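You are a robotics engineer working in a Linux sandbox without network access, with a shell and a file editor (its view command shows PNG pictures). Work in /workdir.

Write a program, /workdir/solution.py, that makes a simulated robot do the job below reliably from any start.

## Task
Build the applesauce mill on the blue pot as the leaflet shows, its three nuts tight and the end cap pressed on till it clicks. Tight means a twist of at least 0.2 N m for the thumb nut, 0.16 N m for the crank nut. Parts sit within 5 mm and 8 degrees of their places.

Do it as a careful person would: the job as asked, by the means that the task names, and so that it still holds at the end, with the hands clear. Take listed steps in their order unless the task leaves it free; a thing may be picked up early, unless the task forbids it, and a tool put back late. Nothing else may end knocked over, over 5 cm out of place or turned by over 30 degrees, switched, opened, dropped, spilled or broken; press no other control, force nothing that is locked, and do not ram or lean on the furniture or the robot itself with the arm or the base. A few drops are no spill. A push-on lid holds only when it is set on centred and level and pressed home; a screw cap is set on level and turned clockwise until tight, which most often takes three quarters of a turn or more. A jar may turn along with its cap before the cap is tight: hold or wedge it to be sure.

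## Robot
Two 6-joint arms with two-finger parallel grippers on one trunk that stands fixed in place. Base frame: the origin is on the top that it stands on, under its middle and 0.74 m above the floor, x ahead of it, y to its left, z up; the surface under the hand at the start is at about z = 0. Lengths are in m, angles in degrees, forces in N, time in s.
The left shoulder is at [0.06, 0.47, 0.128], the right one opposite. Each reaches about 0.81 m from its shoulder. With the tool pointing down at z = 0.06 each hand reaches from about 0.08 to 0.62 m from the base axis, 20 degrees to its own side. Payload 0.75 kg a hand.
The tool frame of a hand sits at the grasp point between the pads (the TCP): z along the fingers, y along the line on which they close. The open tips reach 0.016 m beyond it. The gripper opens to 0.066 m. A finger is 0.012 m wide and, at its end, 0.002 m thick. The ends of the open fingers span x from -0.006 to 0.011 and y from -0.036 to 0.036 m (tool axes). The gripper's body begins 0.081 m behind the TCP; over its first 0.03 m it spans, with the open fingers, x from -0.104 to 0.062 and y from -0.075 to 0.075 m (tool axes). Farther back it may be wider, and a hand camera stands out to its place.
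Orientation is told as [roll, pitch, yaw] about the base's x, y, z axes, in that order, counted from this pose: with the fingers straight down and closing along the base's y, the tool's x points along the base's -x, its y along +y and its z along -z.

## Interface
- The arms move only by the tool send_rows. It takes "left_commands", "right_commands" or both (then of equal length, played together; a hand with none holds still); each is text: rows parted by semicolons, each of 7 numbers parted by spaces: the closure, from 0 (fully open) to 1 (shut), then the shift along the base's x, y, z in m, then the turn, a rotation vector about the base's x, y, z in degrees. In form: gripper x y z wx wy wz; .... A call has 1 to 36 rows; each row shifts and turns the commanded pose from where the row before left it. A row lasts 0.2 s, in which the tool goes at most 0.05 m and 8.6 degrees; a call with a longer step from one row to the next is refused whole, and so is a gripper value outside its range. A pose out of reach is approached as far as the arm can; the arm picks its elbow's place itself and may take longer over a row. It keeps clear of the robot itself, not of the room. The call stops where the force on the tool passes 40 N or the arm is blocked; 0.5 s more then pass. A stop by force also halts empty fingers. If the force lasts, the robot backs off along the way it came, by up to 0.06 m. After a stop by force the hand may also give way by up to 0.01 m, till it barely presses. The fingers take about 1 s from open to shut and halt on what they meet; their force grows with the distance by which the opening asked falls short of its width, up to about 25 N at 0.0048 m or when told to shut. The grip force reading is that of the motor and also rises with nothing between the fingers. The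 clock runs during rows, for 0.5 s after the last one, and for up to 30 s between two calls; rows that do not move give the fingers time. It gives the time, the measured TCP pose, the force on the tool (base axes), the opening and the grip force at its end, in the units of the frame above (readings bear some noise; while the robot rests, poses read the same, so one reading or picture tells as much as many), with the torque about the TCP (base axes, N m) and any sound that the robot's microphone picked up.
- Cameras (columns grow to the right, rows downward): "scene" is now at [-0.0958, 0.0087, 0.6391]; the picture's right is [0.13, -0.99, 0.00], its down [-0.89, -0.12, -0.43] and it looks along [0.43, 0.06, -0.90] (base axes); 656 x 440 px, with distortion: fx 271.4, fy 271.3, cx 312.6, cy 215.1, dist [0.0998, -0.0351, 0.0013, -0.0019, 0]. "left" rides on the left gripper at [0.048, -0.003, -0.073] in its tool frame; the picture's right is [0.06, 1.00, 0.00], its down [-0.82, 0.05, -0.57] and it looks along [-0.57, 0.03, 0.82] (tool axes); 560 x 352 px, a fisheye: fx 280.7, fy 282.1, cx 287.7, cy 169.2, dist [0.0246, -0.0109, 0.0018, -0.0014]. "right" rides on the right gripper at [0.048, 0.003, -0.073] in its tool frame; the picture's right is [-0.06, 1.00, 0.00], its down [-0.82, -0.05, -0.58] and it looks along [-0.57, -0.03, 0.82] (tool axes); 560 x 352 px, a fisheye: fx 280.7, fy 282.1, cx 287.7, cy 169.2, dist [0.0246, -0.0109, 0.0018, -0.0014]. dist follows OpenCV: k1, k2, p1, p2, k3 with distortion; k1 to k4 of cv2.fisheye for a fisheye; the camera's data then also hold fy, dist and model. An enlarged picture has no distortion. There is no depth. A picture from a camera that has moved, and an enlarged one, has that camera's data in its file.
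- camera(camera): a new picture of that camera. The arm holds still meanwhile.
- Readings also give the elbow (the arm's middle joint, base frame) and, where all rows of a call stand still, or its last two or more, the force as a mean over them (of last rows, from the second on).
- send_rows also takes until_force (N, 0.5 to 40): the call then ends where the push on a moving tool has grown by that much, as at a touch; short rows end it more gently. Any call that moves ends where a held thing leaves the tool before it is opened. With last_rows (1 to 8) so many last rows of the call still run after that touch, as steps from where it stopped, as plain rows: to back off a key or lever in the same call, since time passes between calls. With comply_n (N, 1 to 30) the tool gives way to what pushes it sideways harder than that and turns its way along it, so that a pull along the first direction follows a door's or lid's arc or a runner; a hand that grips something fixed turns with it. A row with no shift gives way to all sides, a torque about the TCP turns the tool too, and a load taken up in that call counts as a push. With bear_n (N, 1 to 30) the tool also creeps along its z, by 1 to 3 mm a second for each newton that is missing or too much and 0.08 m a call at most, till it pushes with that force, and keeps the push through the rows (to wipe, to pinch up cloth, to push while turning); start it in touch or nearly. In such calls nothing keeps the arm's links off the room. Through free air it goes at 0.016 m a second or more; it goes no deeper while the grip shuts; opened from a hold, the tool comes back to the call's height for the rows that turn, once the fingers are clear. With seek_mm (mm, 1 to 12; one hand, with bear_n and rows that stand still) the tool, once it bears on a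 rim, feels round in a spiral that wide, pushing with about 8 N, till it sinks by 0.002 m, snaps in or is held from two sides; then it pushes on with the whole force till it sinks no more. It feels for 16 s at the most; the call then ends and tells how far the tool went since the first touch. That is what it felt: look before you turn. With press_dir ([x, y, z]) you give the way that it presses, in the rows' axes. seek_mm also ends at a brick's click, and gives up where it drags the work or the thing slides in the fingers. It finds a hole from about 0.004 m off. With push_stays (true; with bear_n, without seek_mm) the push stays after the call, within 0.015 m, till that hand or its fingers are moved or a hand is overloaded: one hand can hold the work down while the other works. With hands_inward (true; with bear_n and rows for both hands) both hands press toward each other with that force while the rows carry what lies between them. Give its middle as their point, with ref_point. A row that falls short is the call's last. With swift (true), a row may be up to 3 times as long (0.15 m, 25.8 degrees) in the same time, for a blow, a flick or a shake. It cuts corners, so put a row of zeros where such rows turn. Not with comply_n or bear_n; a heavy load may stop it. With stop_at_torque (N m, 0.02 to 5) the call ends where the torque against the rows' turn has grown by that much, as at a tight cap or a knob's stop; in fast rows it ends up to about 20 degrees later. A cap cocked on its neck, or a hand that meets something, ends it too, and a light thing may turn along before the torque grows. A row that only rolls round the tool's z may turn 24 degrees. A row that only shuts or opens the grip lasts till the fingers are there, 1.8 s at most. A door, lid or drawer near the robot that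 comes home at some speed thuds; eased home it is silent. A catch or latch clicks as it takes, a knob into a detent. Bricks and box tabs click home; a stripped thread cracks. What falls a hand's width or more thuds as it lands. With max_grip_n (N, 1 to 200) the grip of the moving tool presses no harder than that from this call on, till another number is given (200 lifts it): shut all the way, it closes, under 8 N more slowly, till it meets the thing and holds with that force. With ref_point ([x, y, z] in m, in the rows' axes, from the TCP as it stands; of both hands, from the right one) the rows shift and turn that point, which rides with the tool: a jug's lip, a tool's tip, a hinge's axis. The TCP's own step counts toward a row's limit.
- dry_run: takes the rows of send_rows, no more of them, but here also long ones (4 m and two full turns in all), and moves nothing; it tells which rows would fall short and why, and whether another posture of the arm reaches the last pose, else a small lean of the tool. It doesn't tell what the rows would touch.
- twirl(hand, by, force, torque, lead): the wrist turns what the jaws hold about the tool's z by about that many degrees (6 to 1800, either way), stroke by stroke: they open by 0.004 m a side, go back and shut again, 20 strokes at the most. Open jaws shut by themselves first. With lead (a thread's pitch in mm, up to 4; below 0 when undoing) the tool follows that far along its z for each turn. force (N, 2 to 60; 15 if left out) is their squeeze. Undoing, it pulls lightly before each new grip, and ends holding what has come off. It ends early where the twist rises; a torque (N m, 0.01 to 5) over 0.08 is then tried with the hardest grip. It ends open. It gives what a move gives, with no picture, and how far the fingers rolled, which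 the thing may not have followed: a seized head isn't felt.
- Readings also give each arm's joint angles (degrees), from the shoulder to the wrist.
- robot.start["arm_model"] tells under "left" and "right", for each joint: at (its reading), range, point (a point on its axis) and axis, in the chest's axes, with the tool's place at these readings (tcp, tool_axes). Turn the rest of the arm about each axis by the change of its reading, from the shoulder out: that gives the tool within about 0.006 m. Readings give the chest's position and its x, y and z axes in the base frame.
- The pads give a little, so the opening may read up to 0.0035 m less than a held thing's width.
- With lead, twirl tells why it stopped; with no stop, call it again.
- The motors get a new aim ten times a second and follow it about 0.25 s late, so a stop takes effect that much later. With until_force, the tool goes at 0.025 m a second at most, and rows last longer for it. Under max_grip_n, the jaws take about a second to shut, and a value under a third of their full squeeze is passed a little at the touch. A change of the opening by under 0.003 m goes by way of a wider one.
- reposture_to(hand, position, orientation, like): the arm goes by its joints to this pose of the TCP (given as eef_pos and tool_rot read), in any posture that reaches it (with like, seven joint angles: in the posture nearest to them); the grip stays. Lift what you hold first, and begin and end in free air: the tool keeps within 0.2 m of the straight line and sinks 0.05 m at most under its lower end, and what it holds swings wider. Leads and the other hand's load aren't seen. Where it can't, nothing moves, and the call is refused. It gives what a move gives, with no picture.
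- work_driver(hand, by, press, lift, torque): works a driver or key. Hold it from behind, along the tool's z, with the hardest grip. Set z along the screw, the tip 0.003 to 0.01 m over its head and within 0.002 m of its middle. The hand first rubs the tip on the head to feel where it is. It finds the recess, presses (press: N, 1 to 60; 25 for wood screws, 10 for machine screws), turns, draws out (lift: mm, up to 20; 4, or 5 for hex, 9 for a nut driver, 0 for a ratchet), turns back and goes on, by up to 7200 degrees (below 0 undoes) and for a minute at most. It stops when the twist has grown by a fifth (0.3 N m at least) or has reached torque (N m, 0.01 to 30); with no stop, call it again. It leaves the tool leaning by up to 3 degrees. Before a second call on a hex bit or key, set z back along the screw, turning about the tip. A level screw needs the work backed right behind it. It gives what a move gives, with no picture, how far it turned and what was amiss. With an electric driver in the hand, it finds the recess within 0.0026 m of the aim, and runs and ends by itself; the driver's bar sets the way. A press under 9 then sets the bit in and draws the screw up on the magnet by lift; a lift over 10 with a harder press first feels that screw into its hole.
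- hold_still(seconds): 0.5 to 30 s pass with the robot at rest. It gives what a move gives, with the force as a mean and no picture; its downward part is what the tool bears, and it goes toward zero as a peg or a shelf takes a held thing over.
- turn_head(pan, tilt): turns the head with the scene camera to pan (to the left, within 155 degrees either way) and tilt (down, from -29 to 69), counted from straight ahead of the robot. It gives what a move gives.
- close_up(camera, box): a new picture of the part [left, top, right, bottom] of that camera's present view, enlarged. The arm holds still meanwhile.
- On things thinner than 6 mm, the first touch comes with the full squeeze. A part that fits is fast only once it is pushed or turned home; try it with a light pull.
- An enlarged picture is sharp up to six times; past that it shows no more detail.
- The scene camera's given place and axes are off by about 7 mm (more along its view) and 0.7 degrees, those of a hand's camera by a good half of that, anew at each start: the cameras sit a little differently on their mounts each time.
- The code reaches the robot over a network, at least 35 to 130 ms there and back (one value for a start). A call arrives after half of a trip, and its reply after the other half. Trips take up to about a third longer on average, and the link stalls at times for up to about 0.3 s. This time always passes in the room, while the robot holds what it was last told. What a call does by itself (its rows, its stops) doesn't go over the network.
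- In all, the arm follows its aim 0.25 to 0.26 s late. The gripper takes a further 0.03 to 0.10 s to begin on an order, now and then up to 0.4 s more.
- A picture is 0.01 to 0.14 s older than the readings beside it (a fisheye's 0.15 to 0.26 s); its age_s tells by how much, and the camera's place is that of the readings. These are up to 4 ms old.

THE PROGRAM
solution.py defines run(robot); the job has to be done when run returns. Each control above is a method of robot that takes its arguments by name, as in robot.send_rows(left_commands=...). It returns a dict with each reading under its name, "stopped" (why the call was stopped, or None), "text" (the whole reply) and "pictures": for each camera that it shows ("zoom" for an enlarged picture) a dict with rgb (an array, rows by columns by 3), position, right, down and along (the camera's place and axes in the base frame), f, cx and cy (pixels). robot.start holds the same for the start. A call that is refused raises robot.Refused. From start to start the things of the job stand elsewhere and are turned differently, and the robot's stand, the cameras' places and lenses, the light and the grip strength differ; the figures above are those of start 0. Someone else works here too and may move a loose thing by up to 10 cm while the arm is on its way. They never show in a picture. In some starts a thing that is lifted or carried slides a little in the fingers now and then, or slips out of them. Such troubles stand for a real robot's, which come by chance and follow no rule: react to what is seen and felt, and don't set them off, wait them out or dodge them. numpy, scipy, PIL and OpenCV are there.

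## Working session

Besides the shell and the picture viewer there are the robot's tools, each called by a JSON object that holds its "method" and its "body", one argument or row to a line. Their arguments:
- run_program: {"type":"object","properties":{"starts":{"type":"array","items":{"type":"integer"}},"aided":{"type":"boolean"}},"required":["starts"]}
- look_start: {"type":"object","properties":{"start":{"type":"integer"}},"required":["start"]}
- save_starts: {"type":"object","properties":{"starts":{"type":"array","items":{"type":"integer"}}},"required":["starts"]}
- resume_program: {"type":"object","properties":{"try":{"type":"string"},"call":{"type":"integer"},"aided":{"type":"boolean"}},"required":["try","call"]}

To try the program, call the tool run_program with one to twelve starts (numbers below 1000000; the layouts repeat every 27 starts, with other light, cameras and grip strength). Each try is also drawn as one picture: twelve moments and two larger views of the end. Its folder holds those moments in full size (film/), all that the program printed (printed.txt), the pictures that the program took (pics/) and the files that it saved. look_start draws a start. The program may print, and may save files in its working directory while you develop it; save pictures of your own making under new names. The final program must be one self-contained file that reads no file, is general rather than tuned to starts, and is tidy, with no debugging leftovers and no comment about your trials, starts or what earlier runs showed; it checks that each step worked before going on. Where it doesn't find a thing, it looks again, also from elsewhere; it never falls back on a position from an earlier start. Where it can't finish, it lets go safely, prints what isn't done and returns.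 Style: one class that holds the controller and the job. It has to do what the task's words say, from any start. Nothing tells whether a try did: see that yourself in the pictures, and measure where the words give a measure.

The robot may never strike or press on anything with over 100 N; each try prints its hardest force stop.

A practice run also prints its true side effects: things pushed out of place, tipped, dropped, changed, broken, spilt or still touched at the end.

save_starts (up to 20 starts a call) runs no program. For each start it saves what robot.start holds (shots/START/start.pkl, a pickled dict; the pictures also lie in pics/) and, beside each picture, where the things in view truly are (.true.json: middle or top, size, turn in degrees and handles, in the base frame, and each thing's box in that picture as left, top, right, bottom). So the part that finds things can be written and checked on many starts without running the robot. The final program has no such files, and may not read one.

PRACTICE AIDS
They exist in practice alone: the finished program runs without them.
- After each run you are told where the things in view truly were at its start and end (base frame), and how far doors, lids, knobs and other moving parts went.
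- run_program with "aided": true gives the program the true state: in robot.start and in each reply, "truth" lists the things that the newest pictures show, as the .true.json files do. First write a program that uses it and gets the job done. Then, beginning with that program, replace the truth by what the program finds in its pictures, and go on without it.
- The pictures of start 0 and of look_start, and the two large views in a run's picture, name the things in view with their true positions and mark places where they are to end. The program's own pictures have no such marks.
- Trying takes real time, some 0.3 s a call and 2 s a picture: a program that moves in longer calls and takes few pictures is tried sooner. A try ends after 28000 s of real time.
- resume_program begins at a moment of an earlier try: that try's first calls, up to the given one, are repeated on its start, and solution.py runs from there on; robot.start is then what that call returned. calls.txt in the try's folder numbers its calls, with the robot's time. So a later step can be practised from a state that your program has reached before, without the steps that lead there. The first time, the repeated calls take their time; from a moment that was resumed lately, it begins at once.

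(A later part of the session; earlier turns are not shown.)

```bash
cd /workdir && cat src/60_job.py
```

```text
    # ---- Handling ----

    def travel(self, hand, goal):
        self.droop[hand] *= 0.5
        self.follow(hand, self.route(hand, goal), rest=4)

    def park(self, hand):
        side = np.sign(self.shoulder[hand][1])
        goal = self.tool_at(self.shoulder[hand] + (0.2, 0.12 * side, 0.13), 31 * side)
        if norm(step_between(self.where(hand), goal)[:3]) > 0.05:
            self.travel(hand, goal)
            self.reset_aim(hand)

    def park_both(self):
        for hand in self.HANDS:
            self.park(hand)

    def other(self, hand):
        return self.HANDS[hand == 'left']

    def use(self, hand):
        self.park(self.other(hand))

    def open_to(self, hand, opening):
        self.closure[hand] = max(0.0, 1 - opening / self.WIDEST)

    def learn_mount(self, hand):
        """The fingers show how the camera sits on the hand."""
        camera, corners = hand + ' camera', list(itertools.product((-0.03, 0.03), (-0.05, 0.05), (0, 0.02)))
        picture, fits = self.take(camera, moved(self.where(hand), corners)), []
        for offset in itertools.product((0, -0.008, 0.008), repeat=3):
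            self.add_frame(camera, hand, self.given_mount[hand] @ shift(*offset), spread(5, 0.4))
            found = self.fit(picture, hand, self.where(hand, camera), self.doubt(hand, camera))
            fits.append((found, self.local[camera]))
        found, self.local[camera] = max(fits, key=lambda fit: fit[0]['quality'] if fit[0] else 0)
        if not found or found['quality'] < 0.85 - 0.04 * self.setbacks:
            raise Mishap(f'the {hand} camera does not show the fingers plainly')
        self.learn(hand, camera, found['information'], found['pull'])

    def settle(self, hand, goal, tolerance, tries=3, free=True):
        for _ in range(tries):
            if norm(step_between(self.where(hand), goal)[:3] * (1, 1, 0.7)) < tolerance:
                break
            self.follow(hand, self.line(self.where(hand), goal, 0.01), free, rest=1)

    def near(self, name, distance):
        """The thing and the things round it, the large ones first."""
        names = [n for n in self.things() if n in ('pot', 'holder', *self.PARTS)
                 and norm((self.where(n) - self.where(name))[:2, 3]) < distance]
        return sorted(names, key=lambda n: -len(self.skins[n]))

    def drawn_up(self, hand, tool, height):
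        """The tool drawn up by a height, within the plane between its fingers."""
        way = (0, 0, 1) - tool[2, 1] * tool[:3, 1]
        return self.raised(hand, shift(*way[:2] * height / way[2]) @ tool, tool[2, 3] + height)

    def headroom(self, name, grasp):
        """How far the open fingers have to rise from a grasp to be clear of the part."""
        points = (self.skins[name] - moved(grasp, self.PAD)) @ self.where(name)[:3, :3].T
        return points[norm(points[:, :2], axis=1) < 0.02, 2].max(initial=0) + 0.012

    def withdraw(self, hand):
        """Draws the hand up till its fingers and its load are clear of all that is under them."""
        tool = self.where(hand)
        points = moved(tool, np.vstack([self.load(hand), self.skin(self.shape(hand)[:6], 0.006)]))
        rise = (np.maximum(self.relief()[2][self.cells(points)], 0) - points[:, 2]).max() + 0.015
        if rise > 0:
            self.follow(hand, self.line(tool, self.drawn_up(hand, tool, rise), 0.007))

    def pick(self, hand, name, grasp):
        clear = self.headroom(name, grasp)

        def over(height):
            return self.drawn_up(hand, self.where(name) @ grasp, height)

        def check(*view):
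            if not self.look(hand + ' camera', name, *view)[name]:
                self.lose(name)
                raise Mishap(f'the {name} is not where it was')

        self.use(hand)
        self.open_to(hand, self.WIDEST)
        self.travel(hand, self.raised(hand, over(clear + 0.01) @ shift(z=-0.05)))
        self.loosen(self.chain(name)[-1], 0.03 * self.leeway(self.chain(name)[-1]))
        check(0.04, self.near(name, 0.12))
        self.open_to(hand, self.gap(name))
        self.follow(hand, self.line(self.where(hand), over(clear + 0.003), 0.015), rest=3)
        check()
        self.settle(hand, over(clear - 0.003), 0.003, 2)
        self.settle(hand, over(0.002), 0.001, 1)
        self.settle(hand, over(0), 0.001, 2, free=False)
        self.closure[hand] = 1.0
        self.relax(hand)
        self.origin[name] = self.where(name)
        self.attach(name, hand)
        turn = 2 if self.PARTS[name].period else 0
        self.loosen(name, spread((0.7, 1.5, 0.7), (2, 2, turn)), grasp @ shift(*self.PAD))
        tool = self.where(hand)
        self.follow(hand, self.line(tool, self.raised(hand, tool, tool[2, 3] + 0.028), 0.007), rest=3)
        if self.empty(hand) or not self.look(hand + ' camera', name)[name]:
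            raise Mishap(f'the {name} is not in the fingers')
        self.leave_base(hand)
        self.withdraw(hand)

    def leave_base(self, hand):
        """Draws a wide load away from the arm's own base, which it would brush as it rises."""
        tool = self.where(hand)
        outward = (moved(tool, self.load(hand)) - self.shoulder[hand])[:, :2]
        lack = 0.135 - norm(outward, axis=1).min()
        if lack > 0.01:
            self.follow(hand, self.line(tool, shift(*lack * unit(outward.mean(0)), lack / 3) @ tool, 0.01))

    def empty(self, hand):
        return self.opening[hand] < 0.0008

    def release(self, hand, name, parent):
        rise = self.headroom(name, self.where(hand, name)) + 0.02
        self.relax(hand)
        self.open_to(hand, self.gap(name))
        self.attach(name, parent)
        self.send(hand, [], rest=1)
        self.follow(hand, self.line(self.where(hand), self.drawn_up(hand, self.where(hand), rise), 0.01), rest=3)

    def mill(self):
        return [name for name in ('pot', *self.PARTS) if name in self.local and 'pot' in self.chain(name)]

    def unsettle(self):
        """Work on the mill shifts its parts within their play."""
        self.loosen('pot', spread((1, 1, 0), (0, 0, 0.2)))
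        for name in self.mill()[1:]:
            part, T = self.PARTS[name], self.local[name]
            play = dict(collar=1, bowl=0.8, sieve=0.7, spring=1.2, grip=0.5).get(name, 0.3)
            turn = dict(bowl=2, spindle=5, paddle=2.5, bar=0.3, crank=2.5).get(name, 0.1)
            tilt = dict(spindle=1.2, paddle=1.5, washer=2, bush=1, crank=2, grip=1, cap=2).get(name, 0.2)
            kept = np.array([name in ('collar', 'bowl', 'sieve')] * 2 + [name in (*self.TORQUES, 'cap')])
            heading = bearing(T[:, 0])
            heading -= wrapped(heading, 180) * (name == 'bar')
            rest = pose((0, 0, heading), np.where(kept, T[:3, 3], np.multiply(part.seat, MM)))
            if name == 'spindle' and 'bush' not in self.mill():
                rest[:3, :3] = T[:3, :3]
            elif name == 'crank':
                # The crank hangs down toward its pin till its nut draws it straight.
                rest = rest @ pose((0, np.interp(self.thread['crank nut'], (0, 2), (2.7, 9.5)), 0))
            self.add_frame(name, part.base, rest, spread((play, play, 1 if kept[2] else 0.4), (tilt, tilt, turn)))
        if 'bush' in self.mill():
            # The bush holds the spindle in the bar's hole.
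            information = np.diag([1, 1, 0, 0, 0, 0]) / (0.5 * MM) ** 2
            self.learn('bush', 'bar', information, information @ untwist(self.where('bar', 'bush')))

    def carrying(self, hand, name, height):
        """The tool's pose that puts the held part at a height in mm over its seat."""
        return self.where('seat') @ shift(z=height * MM) @ self.where(hand, name)

    def offset(self, name):
        """Where the part is, counted from its seat: three lengths in mm and three angles."""
        return step_between(np.eye(4), self.where(name, 'seat')) / (MM, MM, MM, 1, 1, 1)

    def landmarks(self):
        """The parts of the mill whose edges are plain enough to steer by, the plainest first."""
        names = set(self.mill()) - ({'collar', 'sieve', 'spring'} if 'paddle' in self.mill() else set())
        return sorted(names, key=lambda n: (n != 'bar', n == 'pot', -len(self.skins[n])))

    def watch(self, hand, name, margin):
        if self.parent[name] == hand:
            self.loosen(name, self.leeway(name) * 0.003)
        landmarks = [n for n in self.landmarks() if n != 'pot' or 'bar' not in self.mill()]
        return self.look(hand + ' camera', name, margin, landmarks)

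    def view_share(self, hand, tool, points):
        """The share of these points that the hand's camera would see from a pose, past the fingers and their load."""
        camera, points = hand + ' camera', moved(self.where(hand) @ inv(tool), points)
        pixels = self.project(self.lens[camera], moved(inv(self.where(camera)), points))
        others = [name for name in (*self.HANDS, *self.things()) if hand not in self.chain(name)]
        return (self.inside(self.lens[camera], pixels) & self.in_sight(points, camera, others)).mean()

    def vantage(self, hand, name, height, thrift):
        """The pose near the one over the seat in which the part hides least of what it is to go on."""
        part, relief, load = self.PARTS[name], self.relief()[[2, 2, 2, 3, 4]], self.load(hand)
        points = self.skins[part.base]
        nearby = norm((points - np.multiply(part.seat, MM))[:, :2], axis=1) < 0.1
        points = points[nearby & (points[:, 2] > points[:, 2].max() - 0.012)]
        points = moved(self.where(part.base), self.random.choice(points, 150)) + self.random.normal(0, 0.002, (150, 3))
        over, views = self.carrying(hand, name, height), []
        for distance, a in [(0, 0), *itertools.product((0.012, 0.022, 0.04, 0.06), range(0, 360, 45))]:
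            tool = self.raised(hand, shift(*spin(a + bearing(over[:, 1]))[:2, 0] * distance) @ over)
            views.append((self.view_share(hand, tool, points) - thrift * distance
                          - 0.004 * self.strain(hand, tool, self.opening[hand], 0, relief, load), tool))
        return max(views, key=lambda view: view[0])[1]

    def sight(self, hand, name):
        """Holds the part near its place and looks at both."""
        entry = self.PARTS[name].entry
        self.travel(hand, self.vantage(hand, name, entry + 30, 4))
        self.unsettle()
        views = [self.watch(hand, name, 0.08)]
        self.follow(hand, self.line(self.where(hand), self.vantage(hand, name, entry + 16, 12), 0.01))
        views += [self.look('scene camera', name, 0.04, self.landmarks()), self.watch(hand, name, 0.045)]
        for thing in (name, self.landmarks()[0], *({self.PARTS[name].base} - {'spindle', 'bowl'})):
            if self.empty(hand) or not any(view[thing] for view in views):
                raise Mishap(f'the {thing} is not where it should be')
        if self.joint_room(self.posture(hand, self.as_read(hand, self.carrying(hand, name, entry + 8))))[3:].min() < -2:
            raise Mishap(f'the {name} sits askew in the fingers')

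    def line_up(self, hand, name, height):
        """Brings the part exactly over its seat, just above a height."""
        for above in (10, 7, 5, 3.5, 2.5, 2, 2):
            self.follow(hand, self.line(self.where(hand), self.carrying(hand, name, height + above), 0.008), rest=1)
            offset = self.offset(name)
            if above < 6 and norm(offset[:2]) + abs(offset[5]) * (name == 'bar') < 0.6:
                break

    def sink(self, hand, name, end):
        """Lowers the part toward a height over its seat, till it is there or sinks no more."""
        for stride in itertools.chain((5, 7), itertools.repeat(9)):
            height = self.offset(name)[2]
            goal = max(height - stride, end - 3)
            self.follow(hand, self.line(self.where(hand), self.carrying(hand, name, goal), 0.0046), False, rest=1)
            now = self.offset(name)[2]
            if now < end + 0.7 or (now > height - 1.5 and stride > 5) or self.clicked:
                return

    def stir(self, hand, name):
        """Rubs the part round on the rim that it has caught on, till it sinks into the hole. Tells whether it did."""
        height = self.offset(name)[2]
        tool = self.carrying(hand, name, height - 3.5)
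        for radius in (0.8, 1.3, 1.9, 2.6):
            self.follow(hand, [shift(*spin(a)[:2, 0] * radius * MM) @ tool for a in range(0, 360, 30)], False, rest=0)
            if self.offset(name)[2] < height - 1.5:
                return True
        return False

    def press(self):
        """Presses the held cap down on the pin, no harder than it takes to hear it click."""
        start, down = self.where('left'), -self.where('crank')[:3, 2]
        for depth in range(3, 16 + 2 * self.setbacks, 2):
            if not self.clicked and step_between(start, self.where('left'))[2] > -0.006:
                self.follow('left', [shift(*down * depth * MM) @ start], False, rest=1)

    def insert(self, hand, name, height, end):
        """Lowers the held part from a height over its seat. Where it catches, it is lifted and tried a little aside."""
        entry = self.PARTS[name].entry
        for attempt in range(12):
            if attempt % 3 == 0 and height > entry - 3:
                self.sight(hand, name)
            seat, size = self.local['seat'], np.sqrt(attempt // 2 * (1 + self.setbacks))
            turn = size * (-1) ** attempt * {'bar': 0.3, 'paddle': 3.5, 'crank': 3.5}.get(name, 0)
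            self.local['seat'] = seat @ spin(137 * attempt) @ shift(0.6 * size * MM) @ spin(turn - 137 * attempt)
            self.line_up(hand, name, height)
            self.sink(hand, name, end)
            self.local['seat'] = seat
            if name == 'bush' and end + 3.5 < self.offset(name)[2] < 12 and self.stir(hand, name):
                self.sink(hand, name, end)
            if name == 'cap' and self.offset(name)[2] < 4.5:
                self.press()
            self.unsettle()
            if self.clicked:
                return
            if not (self.watch(hand, name, 0.04)[name] or self.watch(hand, name, 0.03)[name]):
                raise Mishap(f'the {name} has shifted in the fingers')
            *aside, height = self.offset(name)[:3]
            if name == 'cap' or norm(aside) > (3 + attempt / 3 if name in self.TORQUES else 8) or height < end - 8:
                height = max(height, entry)
            elif height < end + min(3.5, (entry + attempt) / 3):
                return
            if name in self.TORQUES and lean(self.local[name]) < 165:
                raise Mishap(f'the {name} has tipped in the fingers')
            lift = shift(z=(height + 8 - self.offset(name)[2]) * MM)
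            self.follow(hand, self.line(self.where(hand), lift @ self.where(hand), 0.004), False, rest=1)
        raise Mishap(f'the {name} does not go onto its seat')

    def seats(self, name):
        """The poses on its base that a part may take."""
        part = self.PARTS[name]
        seat = shift(*np.multiply(part.seat, MM))
< truncated lines 276-348 >
...name, angle), (0, 20, -20) if angle else range(0, 360, 20)
            places = [pose((0, 0, turn + bearing(self.shoulder['left'] - spot[:3, 3])), spot[:3, 3]) @ stance
                      for spot in spots for turn in turns]
            cost, hand, grasp, place = min((self.best_move(hand, name, [self.where(name)], places, 0.03, tilts)
                                            for hand in self.HANDS), key=lambda move: move[0])
            if cost < np.inf:
                self.pick(hand, name, grasp)
                return self.set_down(hand, name, place)
        raise Mishap(f'no hand can set the {name} upright')

    def make_room(self):
        """Sets those parts aside that the finished mill would keep the hands from."""
        for name in [name for name in self.near('pot', 0.25) if name in list(self.PARTS)[2:]]:
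            self.add_frame('finished mill', 'pot', np.eye(4), spread(0, 0))
            relief = self.relief(but=[name, 'bowl'])
            self.forget('finished mill')
            picks = [self.options(hand, name, [self.where(name)], 0.03, self.TILTS, relief) for hand in self.HANDS]
            if min(cost for cost, _, _ in itertools.chain(*picks)) > 18:
                self.relay(name)

    def tilts(self, name):
        """The tilts with which a part may be fitted: a nut is held upright, ready to be turned."""
        return self.TILTS[:1 if name in self.TORQUES else None]

    def fetch(self, name):
        """Gets the part into the hand that is to fit it, if need be by way of the table's middle. Gives that hand."""
        part = self.PARTS[name]
        hands, rise = self.HANDS if name in ('collar', 'bowl', 'spindle') else ['left'], (part.entry + 12) * MM
        if self.parent[name] in self.HANDS:
            hand, relief = self.parent[name], self.relief()
            seat = min(self.seats(name), key=lambda seat: self.strain(
                hand, self.where(part.base) @ seat @ self.where(hand, name), self.gap(name), rise, relief))
            self.add_frame('seat', part.base, seat, spread(0, 0))
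            return hand
        relayed = False
        for moves_left in range(4, -1, -1):
            ends = [self.where(part.base) @ seat for seat in self.seats(name)]
            moves = [self.best_move(hand, name, [self.where(name)], ends, rise, self.tilts(name)) for hand in hands]
            cost, hand, grasp, end = min(moves, key=lambda move: move[0])
            easy = cost < np.inf and (len(hands) == 2 or (lean(grasp) > 160 and cost < 60))
            if easy or relayed or not moves_left:
                break
            if self.toppled(name):
                self.stand_up(name)
            else:
                self.relay(name, ends)
                relayed = True
        if cost == np.inf:
            raise Mishap(f'no hand can bring the {name} to the mill')
        self.add_frame('seat', part.base, inv(self.where(part.base)) @ end, spread(0, 0))
        self.pick(hand, name, grasp)
        return hand

    def add_part(self, name):
        for thing in ('pot', name):
            if thing not in self.local:
                self.locate(thing)
        if name in self.mill():
            return self.inspect(name, again=True)
        hand, height = self.fetch(name), self.PARTS[name].entry
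        self.clicked = False
        if name in ('washer', 'bush'):
            # Once they are on the spindle, these parts draw it to the middle, where the bar's hole is.
            self.insert(hand, name, height, 13)
            self.attach('seat', 'bar' if name == 'bush' else 'bowl')
            seat, height = spin(bearing(self.local['seat'][:, 0])) @ shift(z=self.local['seat'][2, 3]), 10
            self.add_frame('seat', self.parent['seat'], seat, spread(0, 0))
        self.insert(hand, name, height, self.THREAD if name in self.TORQUES else 2 * (name == 'bush'))
        self.release(hand, name, self.PARTS[name].base)
        self.unsettle()
        self.loosen(name, spread(1, 1.5))
        self.inspect(name, self.watch(hand, name, 0.04)[name])

    def inspect(self, name, seen=False, again=False):
        """Makes sure that a part which has been let go sits in its place."""
        proud = name in (*self.TORQUES, 'cap')
        if not (seen and proud):
            self.park_both()
            seen = self.look('scene camera', name, 0.05, self.landmarks())[name] is not False or seen
        if not seen:
            if again:
                self.lose(name)
            raise Mishap(f'the {name} is not on the mill')
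        x, y, z = self.local[name][:3, 3] / MM - self.PARTS[name].seat
        if np.hypot(x, y) > (4 if name == 'collar' else 7) or not -8 < z < (13 if proud else 6.5):
            self.attach(name, None)
            raise Mishap(f'the {name} does not sit right')
        self.unsettle()

    # ---- Turning things about their axes, with the left hand upright ----

    def grip_on_axis(self, name, pads, roll):
        """Grips a part of the mill at a height in mm, with the last joint at an angle and the arm relaxed."""
        def over(height):
            point = moved(self.where(name), (0, 0, (pads + height) * MM))
            return self.tool_at(point, self.outward(name) - roll) @ shift(self.PAD[0])

        self.open_to('left', self.gap(name) + 0.002)
        if norm(step_between(self.where('left'), over(0))[:2]) > 0.01:
            self.travel('left', self.raised('left', over(40)))
        else:
            self.roll('left', self.posture('left', self.as_read('left', over(0)))[5] - self.aim['left'][5], 23)
        if step_between(over(0), self.where('left'))[2] > 0.012:
            self.watch('left', name, 0.04)
            self.settle('left', over(18), 0.002)
            self.settle('left', over(6), 0.002)
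        self.unsettle()
        if not self.watch('left', name, 0.03)[name]:
            raise Mishap(f'the {name} is not between the fingers')
        self.settle('left', over(0), 0.001)
        self.closure['left'] = 1.0
        self.relax('left')
        if self.empty('left'):
            raise Mishap(f'the fingers miss the {name}')

    def let_go(self, name, rise=0.0):
        self.relax('left')
        self.open_to('left', self.gap(name) + 0.002)
        self.send('left', [], rest=1)
        if rise:
            self.follow('left', self.line(self.where('left'), self.drawn_up('left', self.where('left'), rise), 0.01))

    def revolve(self, name, heading, tolerance):
        """Turns the bar with the bowl, or the crank by its nut, to a heading."""
        def lack():
            """A loose nut would come off if it were turned far anticlockwise, so it goes the long way round."""
            angle = wrapped(heading - self.heading(name))
            return angle - 360 * (self.thread.get(handle, 0) > 0 and angle > tolerance + 5)

        handle, base = 'crank nut' if name == 'crank' else name, self.PARTS[name].base
        for _ in range(5):
            angle = lack()
            if abs(angle) < tolerance + self.setbacks:
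                return
            self.use('left')
            roll = np.clip(angle / 2 + wrapped(self.outward(name) - self.heading(name) - angle / 2, 180), -160, 160)
            self.grip_on_axis(handle, self.PARTS[handle].pads[0] + 1, roll)
            angle = roll - np.clip(roll - lack(), -160, 160)
            self.roll('left', -angle, 5)
            self.local[base] = self.local[base] @ spin(angle)
            self.let_go(handle, 0.04)
            self.unsettle()
            self.watch('left', name, 0.04)
        raise Mishap(f'the {name} does not turn')

    def align(self, name):
        """Turns the bar, or the crank, into line with the pot's handles, as the leaflet draws them."""
        if name == 'bar':
            self.park_both()
            self.unsettle()
            self.look('scene camera', 'pot', 0.03, self.landmarks())
        near, line = (self.heading('bar'), 'pot') if name == 'bar' else (self.outward('bar') + 180, 'bar')
        self.revolve(name, near + wrapped(self.heading(line) - near, 180), 2.5 if name == 'bar' else 4.5)

    def pin_hold(self):
        """How the right hand stops the crank: nearly level, under the left hand, with the pin between its fingers."""
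        return self.tool_at((0.054, 0, 0.03), 180, 80)

    def hold_crank(self):
        relief, axis = self.relief(but=['crank']), shift(*self.where('crank')[:3, 3])

        def strain(heading):
            tools = [axis @ spin(heading) @ self.pin_hold() @ shift(z=-back) for back in (0, 0.06)]
            return sum(min(self.strain('right', tool, 0.03, 0.04, relief), 500) for tool in tools)

        self.revolve('crank', min(range(0, 360, 5), key=strain), 7)
        self.use('right')
        self.open_to('right', 0.05)
        self.travel('right', shift(z=0.015) @ self.where('crank') @ self.pin_hold() @ shift(z=-0.05))
        for back in (0.025, 0):
            self.watch('right', 'crank', 0.05)
            self.settle('right', self.where('crank') @ self.pin_hold() @ shift(z=-back), 0.002)
        self.open_to('right', 0.011)
        self.send('right', [], rest=1)

    def free_crank(self):
        self.use('right')
        self.open_to('right', 0.04)
        self.send('right', [], rest=1)
        self.follow('right', self.line(self.where('right'), self.where('right') @ shift(z=-0.06), 0.01))

    def screw_down(self, name):
        """Runs a nut down in long strokes, then turns it step by step till it is tight, and keeps hold of it.

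        It aims well above the torque that is asked for, and gives up some of that margin if the fingers keep slipping.
        """
        part, goal, idle = self.PARTS[name], self.TORQUES[name] + self.SPARE_TORQUES[name], [0.05]
        for _ in range(14):
            self.grip_on_axis(name, 9 - 0.4 * self.thread[name], -150)
            height = min(self.thread[name], self.local[name][2, 3] / MM - part.seat[2] + 1.2)
            turned, torque = np.clip(360 * (height - 0.6), 0, 300), 0
            self.thread[name] = max(height - 300 / 360, 0)
            if turned:
                idle.append(self.roll('left', turned, 18))
            while turned < 300 and self.opening['left'] > (part.width - 2.5) * MM:
                step = np.clip(60 * (goal - torque), 2.5, 15)
                turned, torque = turned + step, self.roll('left', step, 8) - np.median(idle)
                if torque > goal:
                    torque = np.mean([self.roll('left', 0, 1) for _ in range(2)]) - np.median(idle)
                    if torque > goal:
                        self.thread[name] = 0
                        return
                    goal = max(goal - 0.01, self.TORQUES[name] + 0.04)
            self.let_go(name)
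        raise Mishap(f'the {name} does not get tight')

    def tighten(self, name):
        if name == 'crank nut':
            self.hold_crank()
        self.screw_down(name)
        if name == 'crank nut':
            self.roll('left', -self.CRANK_PLAY, 5)
        self.let_go(name, 0.04)
        self.unsettle()
        self.watch('left', name, 0.05)
        if name == 'crank nut':
            self.free_crank()

    def secure_cap(self):
        """Presses the cap once more if it has sprung off its catch."""
        if self.setbacks and not self.clicked:
            self.add_part('cap')
        if not self.clicked:
            self.grip_on_axis('cap', 7, wrapped(self.outward('cap') - self.heading('crank'), 180))
            self.press()
            self.let_go('cap', 0.04)
            self.unsettle()
            self.watch('left', 'cap', 0.06)
        if not self.clicked:
            raise Mishap('the cap does not click')

    # ---- The job ----

    def recover(self, for_good=False):
        """After a mishap: gets the hands clear, looks at everything afresh, and puts back what is still held."""
        self.note(self.robot.hold_still(seconds=1))
        for hand in self.HANDS:
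            if self.held(hand) and self.empty(hand):
                self.lose(self.held(hand)[0])
            self.droop[hand][:] = 0
            self.aim[hand] = self.aim[hand] - self.lead(hand)
            if not self.held(hand):
                self.open_to(hand, self.opening[hand] + 0.012)
                self.send(hand, [])
            self.reset_aim(hand)
            self.withdraw(hand)
            self.park(hand)
        if 'scene camera' in self.local:
            self.review()
        if len(self.mill()) > 1:
            self.unsettle()
            top = self.mill()[:3][-1]
            shifts = [shift(x, y) for x, y in itertools.product(np.arange(-0.1, 0.11, 0.04), repeat=2)]
            picture = self.take('scene camera', self.around(top, 0.1))
            self.refind(picture, top, 'pot', shifts, spread((15, 15, 0), (0, 0, 5)))
            self.look('scene camera', top, 0.04, self.landmarks())
        for hand in self.HANDS:
            for name in self.held(hand):
                if for_good or name not in ('collar', 'spindle') or self.setbacks > 2:
                    self.put_back(hand, name)

    def persist(self, step, *arguments):
        """Does a step, and after a mishap does it over. Tells whether it got done."""
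        self.bumps = []
        for self.setbacks in range(6):
            try:
                if self.setbacks:
                    self.recover()
                step(*arguments)
                return True
            except Exception as problem:
                self.report(problem)
        return False

    @staticmethod
    def report(problem):
        print(f'Setback: {problem}.')

    def steps(self):
        """The job's steps, each as a description, a method and its arguments."""
        yield 'find the parts', self.survey
        for name in self.PARTS:
            yield f'fit the {name}', self.add_part, name
            if name == 'collar':
                yield 'make room round the pot', self.make_room
            if name in self.TORQUES:
                yield f'tighten the {name}', self.tighten, name
            if name == 'second thumb nut':
                yield "line the bar up with the pot's handles", self.align, 'bar'
            if name == 'crank nut':
                yield 'line the crank up with the bar', self.align, 'crank'
        yield 'press the cap on', self.secure_cap
        yield 'leave the crank in line with the bar', self.align, 'crank'

    def build(self):
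        steps, undone = list(self.steps()), []
        while steps:
            description, step, *arguments = steps.pop(0)
            if not self.persist(step, *arguments):
                undone.append(description)
                self.persist(self.recover, True)
                if step not in (self.align, self.make_room):
                    undone, steps = undone + [later[0] for later in steps], []
        for hand in self.HANDS:
            self.persist(self.park, hand)
        print('Not done: ' + '; '.join(undone) + '.' if undone else 'The mill is built.')


def run(robot):
    MillBuilder(robot).build()
```

```bash
cd /workdir && sed -n 272,352p src/60_job.py; cat stress.py; cat lg.sh lo.sh
```

```text
    def seats(self, name):
        """The poses on its base that a part may take."""
        part = self.PARTS[name]
        seat = shift(*np.multiply(part.seat, MM))
        if name == 'bowl':
            seat = seat @ spin(self.outward('pot') + 90 - self.heading('collar'))
        elif name == 'crank':
            seat = seat @ spin(90 * round((self.heading('paddle') - self.heading('spindle')) / 90))
        step = 15 if not part.period or name == 'spindle' else 90 if name == 'paddle' else 180
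        return [seat @ spin(a) for a in range(0, 360, step)]

    def heading(self, name):
        return bearing(self.where(name)[:, 0])

    def outward(self, name):
        """The bearing of a thing from the left shoulder."""
        return bearing(self.where(name)[:3, 3] - self.shoulder['left'])

    def relay_spot(self, name):
        """A free place on the table that both hands reach, and the part's turn there."""
        heights, best = self.relief(but=[name])[0], []
        free, tall, known = (cv2.distanceTransform(mask.astype(np.uint8), cv2.DIST_L2, 5) * self.CELL
                             for mask in (heights < 0, heights < 0.06, self.unknown == 0))
        for x, y, a in itertools.product(np.arange(0.08, 0.45, 0.015), np.arange(-0.2, 0.2, 0.015),
                                         range(0, self.PARTS[name].period or 1, 30)):
            place = pose((0, 0, a), (x, y, 0))
            cells = self.cells(moved(place, self.skins[name][::9]))
            reach = {hand: norm((place[:3, 3] - self.shoulder[hand])[:2]) for hand in self.HANDS}
            if free[cells].min() > 0.012:
                room = min(free[cells].min(), known[cells].min() + 0.01, 0.04)
                room += 0.3 * min(tall[self.cells(place[None, :3, 3])][0], 0.1)
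                stretch = max(0, reach['left'] - 0.55) + 0.3 * max(0, reach['right'] - 0.55)
                best.append((room - stretch, len(best), place))
        return [place for _, _, place in sorted(best, reverse=True)]

    def set_down(self, hand, name, place):
        self.travel(hand, shift(z=0.025) @ place @ self.where(hand, name))
        self.look(hand + ' camera', name)
        for z in (0.006, -0.003):
            goal = shift(z=z) @ place @ self.where(hand, name)
            self.follow(hand, self.line(self.where(hand), goal, 0.005), z > 0, rest=1)
        self.release(hand, name, None)
        place = stepped(place, step_between(place, self.where(name)) * (1, 1, 0, 0, 0, 1))
        self.add_frame(name, None, place, self.level(name, (2, 2, 0.2), (0.3, 0.3, 2)))

    def put_back(self, hand, name):
        """Sets a part down where the hand can, however it holds it, and leaves it to be found afresh."""
        places, relief, period = [self.origin[name]], self.relief(), self.PARTS[name].period
        if name != 'spindle':
            places = [place for place in places if place[2, 3] < 0.03 and self.vacant(name, place)]
            places += self.relay_spot(name)[:60:4]
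            places = [place @ spin(a) for place in places for a in range(0, 360, period or 30)]
        self.origin[name] = min(places, key=lambda place: self.strain(
            hand, place @ self.where(hand, name), self.gap(name), 0.03, relief))
        self.set_down(hand, name, self.origin[name])
        self.park(hand)
        self.forget(name)

    def relay(self, name, ends=None):
        """Puts a part down in the table's middle, where the left hand can take it on to one of the ends."""
        part, moves = self.PARTS[name], [(np.inf, None, None, None)]
        tilts, rise = np.add(self.TILTS, 5 * (self.setbacks % 3)), (part.entry + 12) * MM
        for place in self.relay_spot(name)[:40:4] if name != 'spindle' else ():
            places = [place @ spin(a) for a in range(0, 360, part.period or 15)]
            onward = self.best_move('left', name, [place], ends or places, rise, self.tilts(name)[:2])[0]
            moves += [(move[0] + onward, *move[1:]) for move in
                      (self.best_move(hand, name, [self.where(name)], places, 0.03, tilts) for hand in self.HANDS)]
        cost, hand, grasp, place = min(moves, key=lambda move: move[0])
        if cost < np.inf:
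            self.pick(hand, name, grasp)
            self.set_down(hand, name, place)

    def stand_up(self, name):
        """Sets a part that has fallen over upright, or else lays it down so that the next move can do that."""
        tilts, spots = (47, -42, 60, 75, -75, 90, -90, 105, -105, 120, -120, 135, -135), self.relay_spot(name)[:48:6]
        for angle in (0, *self.TOPPLED.get(name, ()))[name == 'spindle':]:
            stance, turns = self.resting(name, angle), (0, 20, -20) if angle else range(0, 360, 20)
            places = [pose((0, 0, turn + bearing(self.shoulder['left'] - spot[:3, 3])), spot[:3, 3]) @ stance
                      for spot in spots for turn in turns]
            cost, hand, grasp, place = min((self.best_move(hand, name, [self.where(name)], places, 0.03, tilts)
                                            for hand in self.HANDS), key=lambda move: move[0])
import sys; sys.path.insert(0,'/workdir')
from dev import *
class Stress(Dev):
    def line_up(self,hand,name,height):
        self.done=getattr(self,'done',set())
        if name not in self.done:
            self.done.add(name); S=int(os.getcwd().split('start')[-1]); a=np.random.default_rng(S+len(self.done)*1000).uniform(0,360)
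            d={'collar':8,'bowl':6,'sieve':6}.get(name,4.2)
            self.local['seat']=self.local['seat']@spin(a)@shift(d*MM)@spin(-a); self.log('STRESS',name,round(a))
        return super().line_up(hand,name,height)
def run(robot):
    S=int(os.getcwd().split('start')[-1])
    (Stress if S%3==0 else Dev)(robot).build()
#!/bin/sh
# lg.sh RUN from to [width]
awk -v a=$2 -v b=$3 '$1>=a && $1<=b' /workdir/runs/$1*/log.txt | grep -v 'None \["[a-z]* joints allow' | sed 's/  */ /g;s/\[ /[/g;s/\. / /g;s/first thumb nut/tn1/g;s/second thumb nut/tn2/g' | cut -c1-${4:-230}
#!/bin/sh
# lo.sh RUN from to: compact log
/workdir/lg.sh $1 $2 $3 400 | sed -E 's/lead \[[^]]*\] F \[[^],]*, [^],]*, ([^]]*)\]/F\1/; s/ n[0-9]+//g; s/^([0-9]+) [0-9]+ /\1 /; s/PIC [0-9]+ //; s/ q0\./ ./g' | grep -vE "TRUE" | cut -c1-${4:-150}
```

```bash
cd /workdir && cat src/00_head.py
```

```text
"""Builds the applesauce mill on the blue pot, step by step as its leaflet shows.

Every part has a small solid model. The models' outlines are fitted to the edges in the pictures, and one Kalman filter
joins these fits into the poses of the parts, of the cameras and of the hands, whose joint errors it learns on the way.
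Models are given in mm, everything else in m; angles are in degrees unless a name says otherwise.
"""
import itertools
from collections import namedtuple

import cv2
import numpy as np
from numpy.linalg import inv, norm
from scipy.spatial import ConvexHull, KDTree
from scipy.spatial.transform import Rotation

MM = 0.001

# base: the part that it goes on; seat: its place there; entry: the height over the seat where it may first touch;
# period: the turn after which it looks the same, 0 if round; pads: the heights to grip it at; width: its width there.
Part = namedtuple('Part', 'base seat entry period pads width')
Mishap = RuntimeError


def pose(turn=(0, 0, 0), at=(0, 0, 0)):
    """A rigid transform from a rotation vector and a position."""
    result = np.eye(4)
    result[:3, :3] = cv2.Rodrigues(np.radians(np.asarray(turn, float)))[0]
    result[:3, 3] = at
    return result


def shift(x=0.0, y=0.0, z=0.0):
    return pose(at=(x, y, z))


def spin(angle):
    return pose((0, 0, angle))


def twist(x):
    """The transform for a small step of three lengths and three angles in radians."""
    return pose(np.degrees(x[3:]), x[:3])


def untwist(T):
    return np.r_[T[:3, 3], Rotation.from_matrix(T[:3, :3]).as_rotvec()]


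def step_between(a, b):
    """The shift and the turn, both in the base's axes, that lead from pose a to pose b."""
    return np.r_[b[:3, 3] - a[:3, 3], Rotation.from_matrix(b[:3, :3] @ a[:3, :3].T).as_rotvec(degrees=True)]


def stepped(T, step):
    result = pose(step[3:]) @ T
    result[:3, 3] = T[:3, 3] + step[:3]
    return result


def adjoint(T):
    R = T[:3, :3]
    return np.block([[R, np.cross(np.eye(3), T[:3, 3]) @ R], [np.zeros((3, 3)), R]])


def moved(T, points):
    return np.asarray(points) @ T[:3, :3].T + T[:3, 3]


def unit(v):
    return v / (norm(v, axis=-1, keepdims=True) + 1e-12)


def bearing(v):
    return np.degrees(np.arctan2(v[1], v[0]))


def lean(T):
    return np.degrees(np.arccos(np.clip(T[2, 2], -1, 1)))


def wrapped(angle, period=360):
    return (angle + period / 2) % period - period / 2


def spread(mm, degrees):
    """The covariance of a pose from its standard deviations, each one number or three."""
    return np.diag(np.r_[np.ones(3) * mm * MM, np.radians(np.ones(3) * degrees)] ** 2)


def lathe(*profile, x=0):
    """A turned solid from its (radius, height) corners, listed anticlockwise."""
    return 'lathe', np.array(profile, float) * MM, np.array([x * MM, 0, 0])


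def wire(points):
    """Edges without a body."""
    return 'wire', np.array(points, float) * MM, None


def hull(points):
    """A convex body without edges."""
    points = np.array(points, float) * MM
    return 'hull', points, np.unique(ConvexHull(points).equations.round(7), axis=0)


def block(x0, x1, y, z0, z1):
    return hull(list(itertools.product((x0, x1), (-y, y), (z0, z1))))


def ring(radius, z, x=0):
    a = np.linspace(0, 2 * np.pi, 33)
    return wire(np.c_[x + radius * np.cos(a), radius * np.sin(a), z + 0 * a])


def bore(radius, depth, x=0):
    """The edges of a hole through a plate."""
    upper = ring(radius, depth, x)
    return [upper, ('wire', upper[1], (x * MM, radius * MM, depth * MM))]


def oblong(x0, x1, y, z):
    return wire([(x0, -y, z), (x1, -y, z), (x1, y, z), (x0, y, z), (x0, -y, z)])


def box(x0, x1, y, z0, z1):
    posts = [wire([(x, side, z0), (x, side, z1)]) for x in (x0, x1) for side in (-y, y)]
    return [block(x0, x1, y, z0, z1), oblong(x0, x1, y, z0), oblong(x0, x1, y, z1), *posts]


def pot_handle(s):
    legs = [wire([(s * 78, y, 64), (s * 93, y, 64)]) for y in (-26.9, -19.1, 19.1, 26.9)]
    bow = [wire([(s * x, -16, 64), (s * x, 16, 64)]) for x in (96.2, 104)]
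    return [*legs, *bow, block(s * 78, s * 104, 26, 60, 64)]


def bowl_lug(s):
    stud = lathe((0, 80), (2.8, 80), (2.8, 100), (2.2, 101), (0, 101), x=s * 90)
    edge = wire([(s * 78, -16, 80), (s * 104, -16, 80), (s * 104, 16, 80), (s * 78, 16, 80)])
    return [block(s * 77, s * 104, 16, 76.5, 80), block(s * 77, s * 81, 16, 79, 80.6), edge, stud]


def paddle_blade(s):
    a = np.radians(np.r_[0, np.linspace(0, 90, 13), 90])
    r = np.r_[14.3, [45.2] * 13, 14.3]
    edge = np.c_[s * r * np.cos(a), s * r * np.sin(a), 2.9 + 16.8 * a / a[-1]]
    slices = [np.vstack([edge[i:i + 4], edge[[i, i + 3]] * (0.3, 0.3, 1)]) for i in (1, 4, 7, 10)]
    return [wire(edge), *[hull(np.vstack([p - (0, 0, 0.8), p - (0, 0, 2.5)])) for p in slices]]


def board():
    return [wire([(0, 210, 2), (153, 210, 265), (153, -210, 265), (0, -210, 2), (0, 210, 2)]),
            hull([(x, y, z) for x, z in ((1, 0), (154, 265), (193, 0)) for y in (-209, 209)])]


def arm_base():
    """The foot of an arm. Parts may lie partly under its plate, which therefore only screens the view."""
    angles = np.radians(np.arange(22.5, 360, 45))
    plate = hull([(112 * np.cos(a), 112 * np.sin(a), z) for a in angles for z in (0, 8.5)])
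    return [lathe((0, 0), (92, 0), (92, 5), (76, 6), (72, 75), (48, 76), (48, 150), (0, 150)), ('screen', *plate[1:])]


def finger(s, opening):
    def placed(points):
        return [(x, s * (opening / MM / 2 + y), z) for x, y, z in points]

    edge = [(16.6, 20, -25), (8.6, 1.6, 16), (8.6, -0.1, 16), (-1.4, -0.1, 16), (-20, 5.1, -35)]
    tip = edge + [(-1.4, 1.6, 16), (-17, 20, -25), (18.5, 5.1, -35)]
    root = [(x, y, z) for x in (-21, 20) for y, z in ((5, -35), (21, -25), (33, -38), (33, -81), (8, -81))]
    return [wire(placed(edge)), hull(placed(tip)), hull(placed(root))]


class MillBuilder:
    """The controller and the job."""

    SHAPES = {
        'pot': [lathe((0, 0), (74, 0), (77, 3.2), (77, 79.7), (73.5, 79.7), (0, 5)),
                *pot_handle(1), *pot_handle(-1)],
        'collar': [lathe((53.7, 0), (71, 0), (71, 6.3), (82.1, 6.3), (82.1, 17.8), (53.7, 17.8))],
        'bowl': [lathe((41.1, 0), (53.4, 0), (53.4, 18), (60, 18), (60, 20.2), (54.8, 20.2), (78, 77), (79.3, 77),
                       (79.3, 80), (75, 80), (49.3, 13), (49.3, 4), (41.1, 4)), *bowl_lug(1), *bowl_lug(-1)],
        'sieve': [lathe((0, 0), (47.5, 0), (47.5, 2.4), (9.9, 2.4), (9.9, 21.7), (6.1, 21.7), (4.4, 19.6), (4.4, 4),
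                        (0, 4))],
        'holder': box(-28, 28, 28, 0, 20),
        'finished mill': [lathe((0, 0), (100, 0), (100, 175), (0, 200))],
        'left base': arm_base(),
        'right base': arm_base(),
        'mast': [lathe((0, 0), (55, 0), (55, 45), (42, 45), (42, 95), (0, 95)),
                 hull([(x - 0.25 * z, y, 95 + z) for x in (-18, 18) for y in (-18, 18) for z in (0, 480)])],
        'leaflet': board(),
        'other leaflet': board(),
        'spindle': [lathe((0, 0), (2.5, 0), (4, 1.5), (4, 15), (0, 15)), *box(-5.5, 5.5, 5.5, 15, 35.8),
                    lathe((0, 36), (5, 36), (5, 89.3), (0, 89.3)), *box(-3.4, 3.4, 3.4, 89.3, 96.3),
                    lathe((0, 97.3), (2.8, 97.3), (2.8, 107.8), (1.9, 109), (0, 109))],
        'paddle': [lathe((0, 0), (14.3, 0), (14.3, 39.9), (0, 39.9)), oblong(-6, 6, 6, 40.01), *paddle_blade(1),
                   *paddle_blade(-1)],
        'spring': [lathe((6.9, 1), (8.55, 1), (8.55, 21.8), (6.9, 21.8))],
        'washer': [lathe((5.7, 0), (13, 0), (13, 6.5), (12.5, 7), (6.4, 7), (5.7, 6))],
        'bar': [*box(-104, 104, 16, 0, 10), *bore(3.6, 10, 90), *bore(3.6, 10, -90), *bore(8.3, 10)],
        'first thumb nut': [lathe((3.3, 0), (12.4, 0), (12.15, 14), (3.3, 14))],
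        'second thumb nut': [lathe((3.3, 0), (12.4, 0), (12.15, 14), (3.3, 14))],
        'bush': [lathe((5.3, 0), (7.9, 0), (7.9, 9.5), (13, 9.5), (13, 17.5), (12.6, 18), (6.1, 18), (5.3, 17.2))],
        'crank': [lathe((0, 0), (11, 0), (11, 9.1), (0, 9.1)), oblong(-3.7, 3.7, 3.7, 9.11), block(8, 53, 7.7, 0, 9.2),
                  *[wire([(8, y, z), (52, y, z)]) for y in (-7.7, 7.7) for z in (0, 9.1)],
                  lathe((0, 0), (11, 0), (11, 8.8), (4, 8.8), (4, 47.9), (2, 50), (0, 50), x=60)],
        'crank nut': [lathe((3.2, 0), (13.2, 0), (13.1, 15), (3.2, 15))],
        'grip': [lathe((4.6, 0), (11.3, 0), (11.3, 8.8), (13.5, 19.8), (13.5, 28), (11, 31), (5.4, 31), (4.6, 30.3))],
        'cap': [lathe((0, 0), (9, 0), (9, 12.9), (6, 15.1), (4, 15.8), (0, 16))],
    }
    # The leaflet's steps, in their order.
    PARTS = {
        'collar': Part('pot', (0, 0, 73.5), 6, 0, (12,), 28.6),
        'bowl': Part('collar', (0, 0, 0), 18, 180, (55,), 3),
        'sieve': Part('bowl', (0, 0, 4), 10, 0, (11,), 19.8),
        'spindle': Part('sieve', (0, 0, 6), 16, 90, (72, 84), 10),
        'paddle': Part('spindle', (0, 0, -2), 111, 180, (30,), 28.6),
        'spring': Part('spindle', (0, 0, 38), 71, 0, (13,), 18),
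        'washer': Part('spindle', (0, 0, 61), 48, 0, (5,), 26),
        'bar': Part('bowl', (0, 0, 80), 39, 180, (5.5,), 32),
        'first thumb nut': Part('bowl', (90, 0, 90), 11, 0, (7,), 24.5),
        'second thumb nut': Part('bowl', (-90, 0, 90), 11, 0, (7,), 24.5),
        'bush': Part('spindle', (0, 0, 70.5), 39, 0, (15,), 26),
        'crank': Part('spindle', (0, 0, 89), 20, 360, (5.5,), 15.6),
        'crank nut': Part('spindle', (0, 0, 98.6), 11, 0, (8,), 26.2),
        'grip': Part('crank', (60, 0, 9), 41, 0, (23,), 27),
        'cap': Part('crank', (60, 0, 41), 9, 0, (7,), 18),
    }
    TORQUES = {'first thumb nut': 0.2, 'second thumb nut': 0.2, 'crank nut': 0.16}
    # The crank nut needs more to spare, since it also rubs on the crank.
    SPARE_TORQUES = {'first thumb nut': 0.07, 'second thumb nut': 0.07, 'crank nut': 0.14}
    # The turn back that brings the spindle's square to the middle of its play in the crank after tightening.
    CRANK_PLAY = 14
    # A nut starts so many mm, and as many turns, above its seat.
    THREAD = 6
    # The leans with which a part that has fallen over comes to rest.
    TOPPLED = {'spindle': (90, 102), 'spring': (90,), 'first thumb nut': (90,), 'second thumb nut': (90,),
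               'bush': (62, 90, 180), 'crank': (92, -92), 'crank nut': (90,), 'grip': (84,), 'cap': (90,)}
    # What is looked for, the plainest things first.
    SOUGHT = ('leaflet', 'other leaflet', 'bowl', 'pot', 'collar', 'sieve', 'bar', 'paddle', 'holder',
              'first thumb nut', 'second thumb nut', 'washer', 'bush', 'crank nut', 'grip', 'cap', 'crank', 'spring')
    # Log lightness against the picture, log red over green and log blue over green; then how much each may vary.
    COLOURS = {
        ('paddle', 'first thumb nut', 'second thumb nut', 'cap'): ((-0.3, 0.85, -0.08), (0.6, 0.25, 0.15)),
        ('washer',): ((-0.5, 0.24, -0.9), (0.7, 0.15, 0.25)),
        ('collar', 'bar', 'crank nut'): ((-0.65, -0.06, 0.08), (0.45, 0.12, 0.15)),
        ('bush', 'leaflet', 'other leaflet'): ((0.55, 0, 0), (0.35, 0.12, 0.15)),
        ('grip', 'holder'): ((0, 0.22, -0.28), (0.5, 0.18, 0.24)),
        ('pot', 'bowl', 'sieve', 'spindle', 'spring', 'crank'): ((0, 0.05, -0.05), (0.5, 0.15, 0.2)),
    }
    # The gripper's rail, its camera, its motor and the housing on its far side.
    GRIPPER = [block(-24, 22, 76, -112, -81), block(42, 64, 11, -92, -72), block(-28, 28, 28, -225, -112),
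               block(-106, -24, 24, -145, -90)]
    HANDS = ('left', 'right')
    UPPER_ARM, FOREARM, WRIST = 0.30594, 0.3, 0.1997
    JOINT_RANGE = np.array([(-165, 165), (-45, 76), (14, 160), (-150, 150), (15, 123), (-168, 168)])
    JOINT_STOPS = JOINT_RANGE[:, 1] + (8, 4, 5, 20, 2, 6)
    JOINT_ERRORS = (1.5, 1.5, 1.5, 2.5, 1.5, 2.5, 0.5, 0.5, 0.5)
    WIDEST = 0.066
    DOWN = pose((0, 180, 0))
    PAD = np.array([0.002, 0, 0.012])
    TILTS = (0, 15, 30, 45, 60, -15, -30, -40)
    TABLE = np.array([(-0.03, -0.58), (0.74, 0.62)])
    MAP, CELL, MAP_CORNER = (330, 500), 0.004, np.array([-0.4, -1.0])

    def __init__(self, robot):
        start = robot.start
        self.robot, self.random = robot, np.random.default_rng(0)
        self.parent, self.local, self.slot, self.errors, self.cov = {}, {}, {}, {}, np.zeros((0, 0))
        self.lens = {word + ' camera': picture for word, picture in start['pictures'].items()}
        self.shoulder = {h: np.add(start['chest position'], start['arm_model'][h]['point'][1]) for h in self.HANDS}
        self.read = {h: self.reading(start, h) for h in self.HANDS}
        self.aim = {h: self.posture(h, self.read[h]) for h in self.HANDS}
        self.droop = {h: np.zeros(6) for h in self.HANDS}
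        self.closure = {h: 0.0 for h in self.HANDS}
        self.opening = {h: start[h + '_opening'] for h in self.HANDS}
        self.joints = {h: start[h + '_joint angles'] for h in self.HANDS}
        self.given_mount = {h: inv(self.read[h]) @ self.given_pose(start['pictures'][h]) for h in self.HANDS}
        self.skins = {name: self.skin(shape, 0.003) for name, shape in self.SHAPES.items()}
        self.body = self.skin(self.GRIPPER, 0.012)
        self.finger = self.skin(finger(1, 0), 0.006)
        self.unknown, self.wall = np.zeros(self.MAP, np.float32), np.inf
        self.origin, self.misses, self.bumps, self.setbacks = {}, [], [], 0
        self.thread, self.clicked = dict.fromkeys(self.TORQUES, self.THREAD), False
        self.add_frame('mast', None, np.eye(4), spread(0, 0))
        for hand in self.HANDS:
            self.add_frame(hand + ' base', None, shift(*self.shoulder[hand][:2]), spread(0, 0))
            self.errors[hand + ' arm'] = np.zeros(9)
            self.add_frame(hand + ' arm', None, self.read[hand], np.diag(np.radians(self.JOINT_ERRORS) ** 2))
            self.add_frame(hand, hand + ' arm', np.eye(4), spread(0.8, 0.2))
            self.add_frame(hand + ' camera', hand, self.given_mount[hand], spread(5, 0.4))
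```

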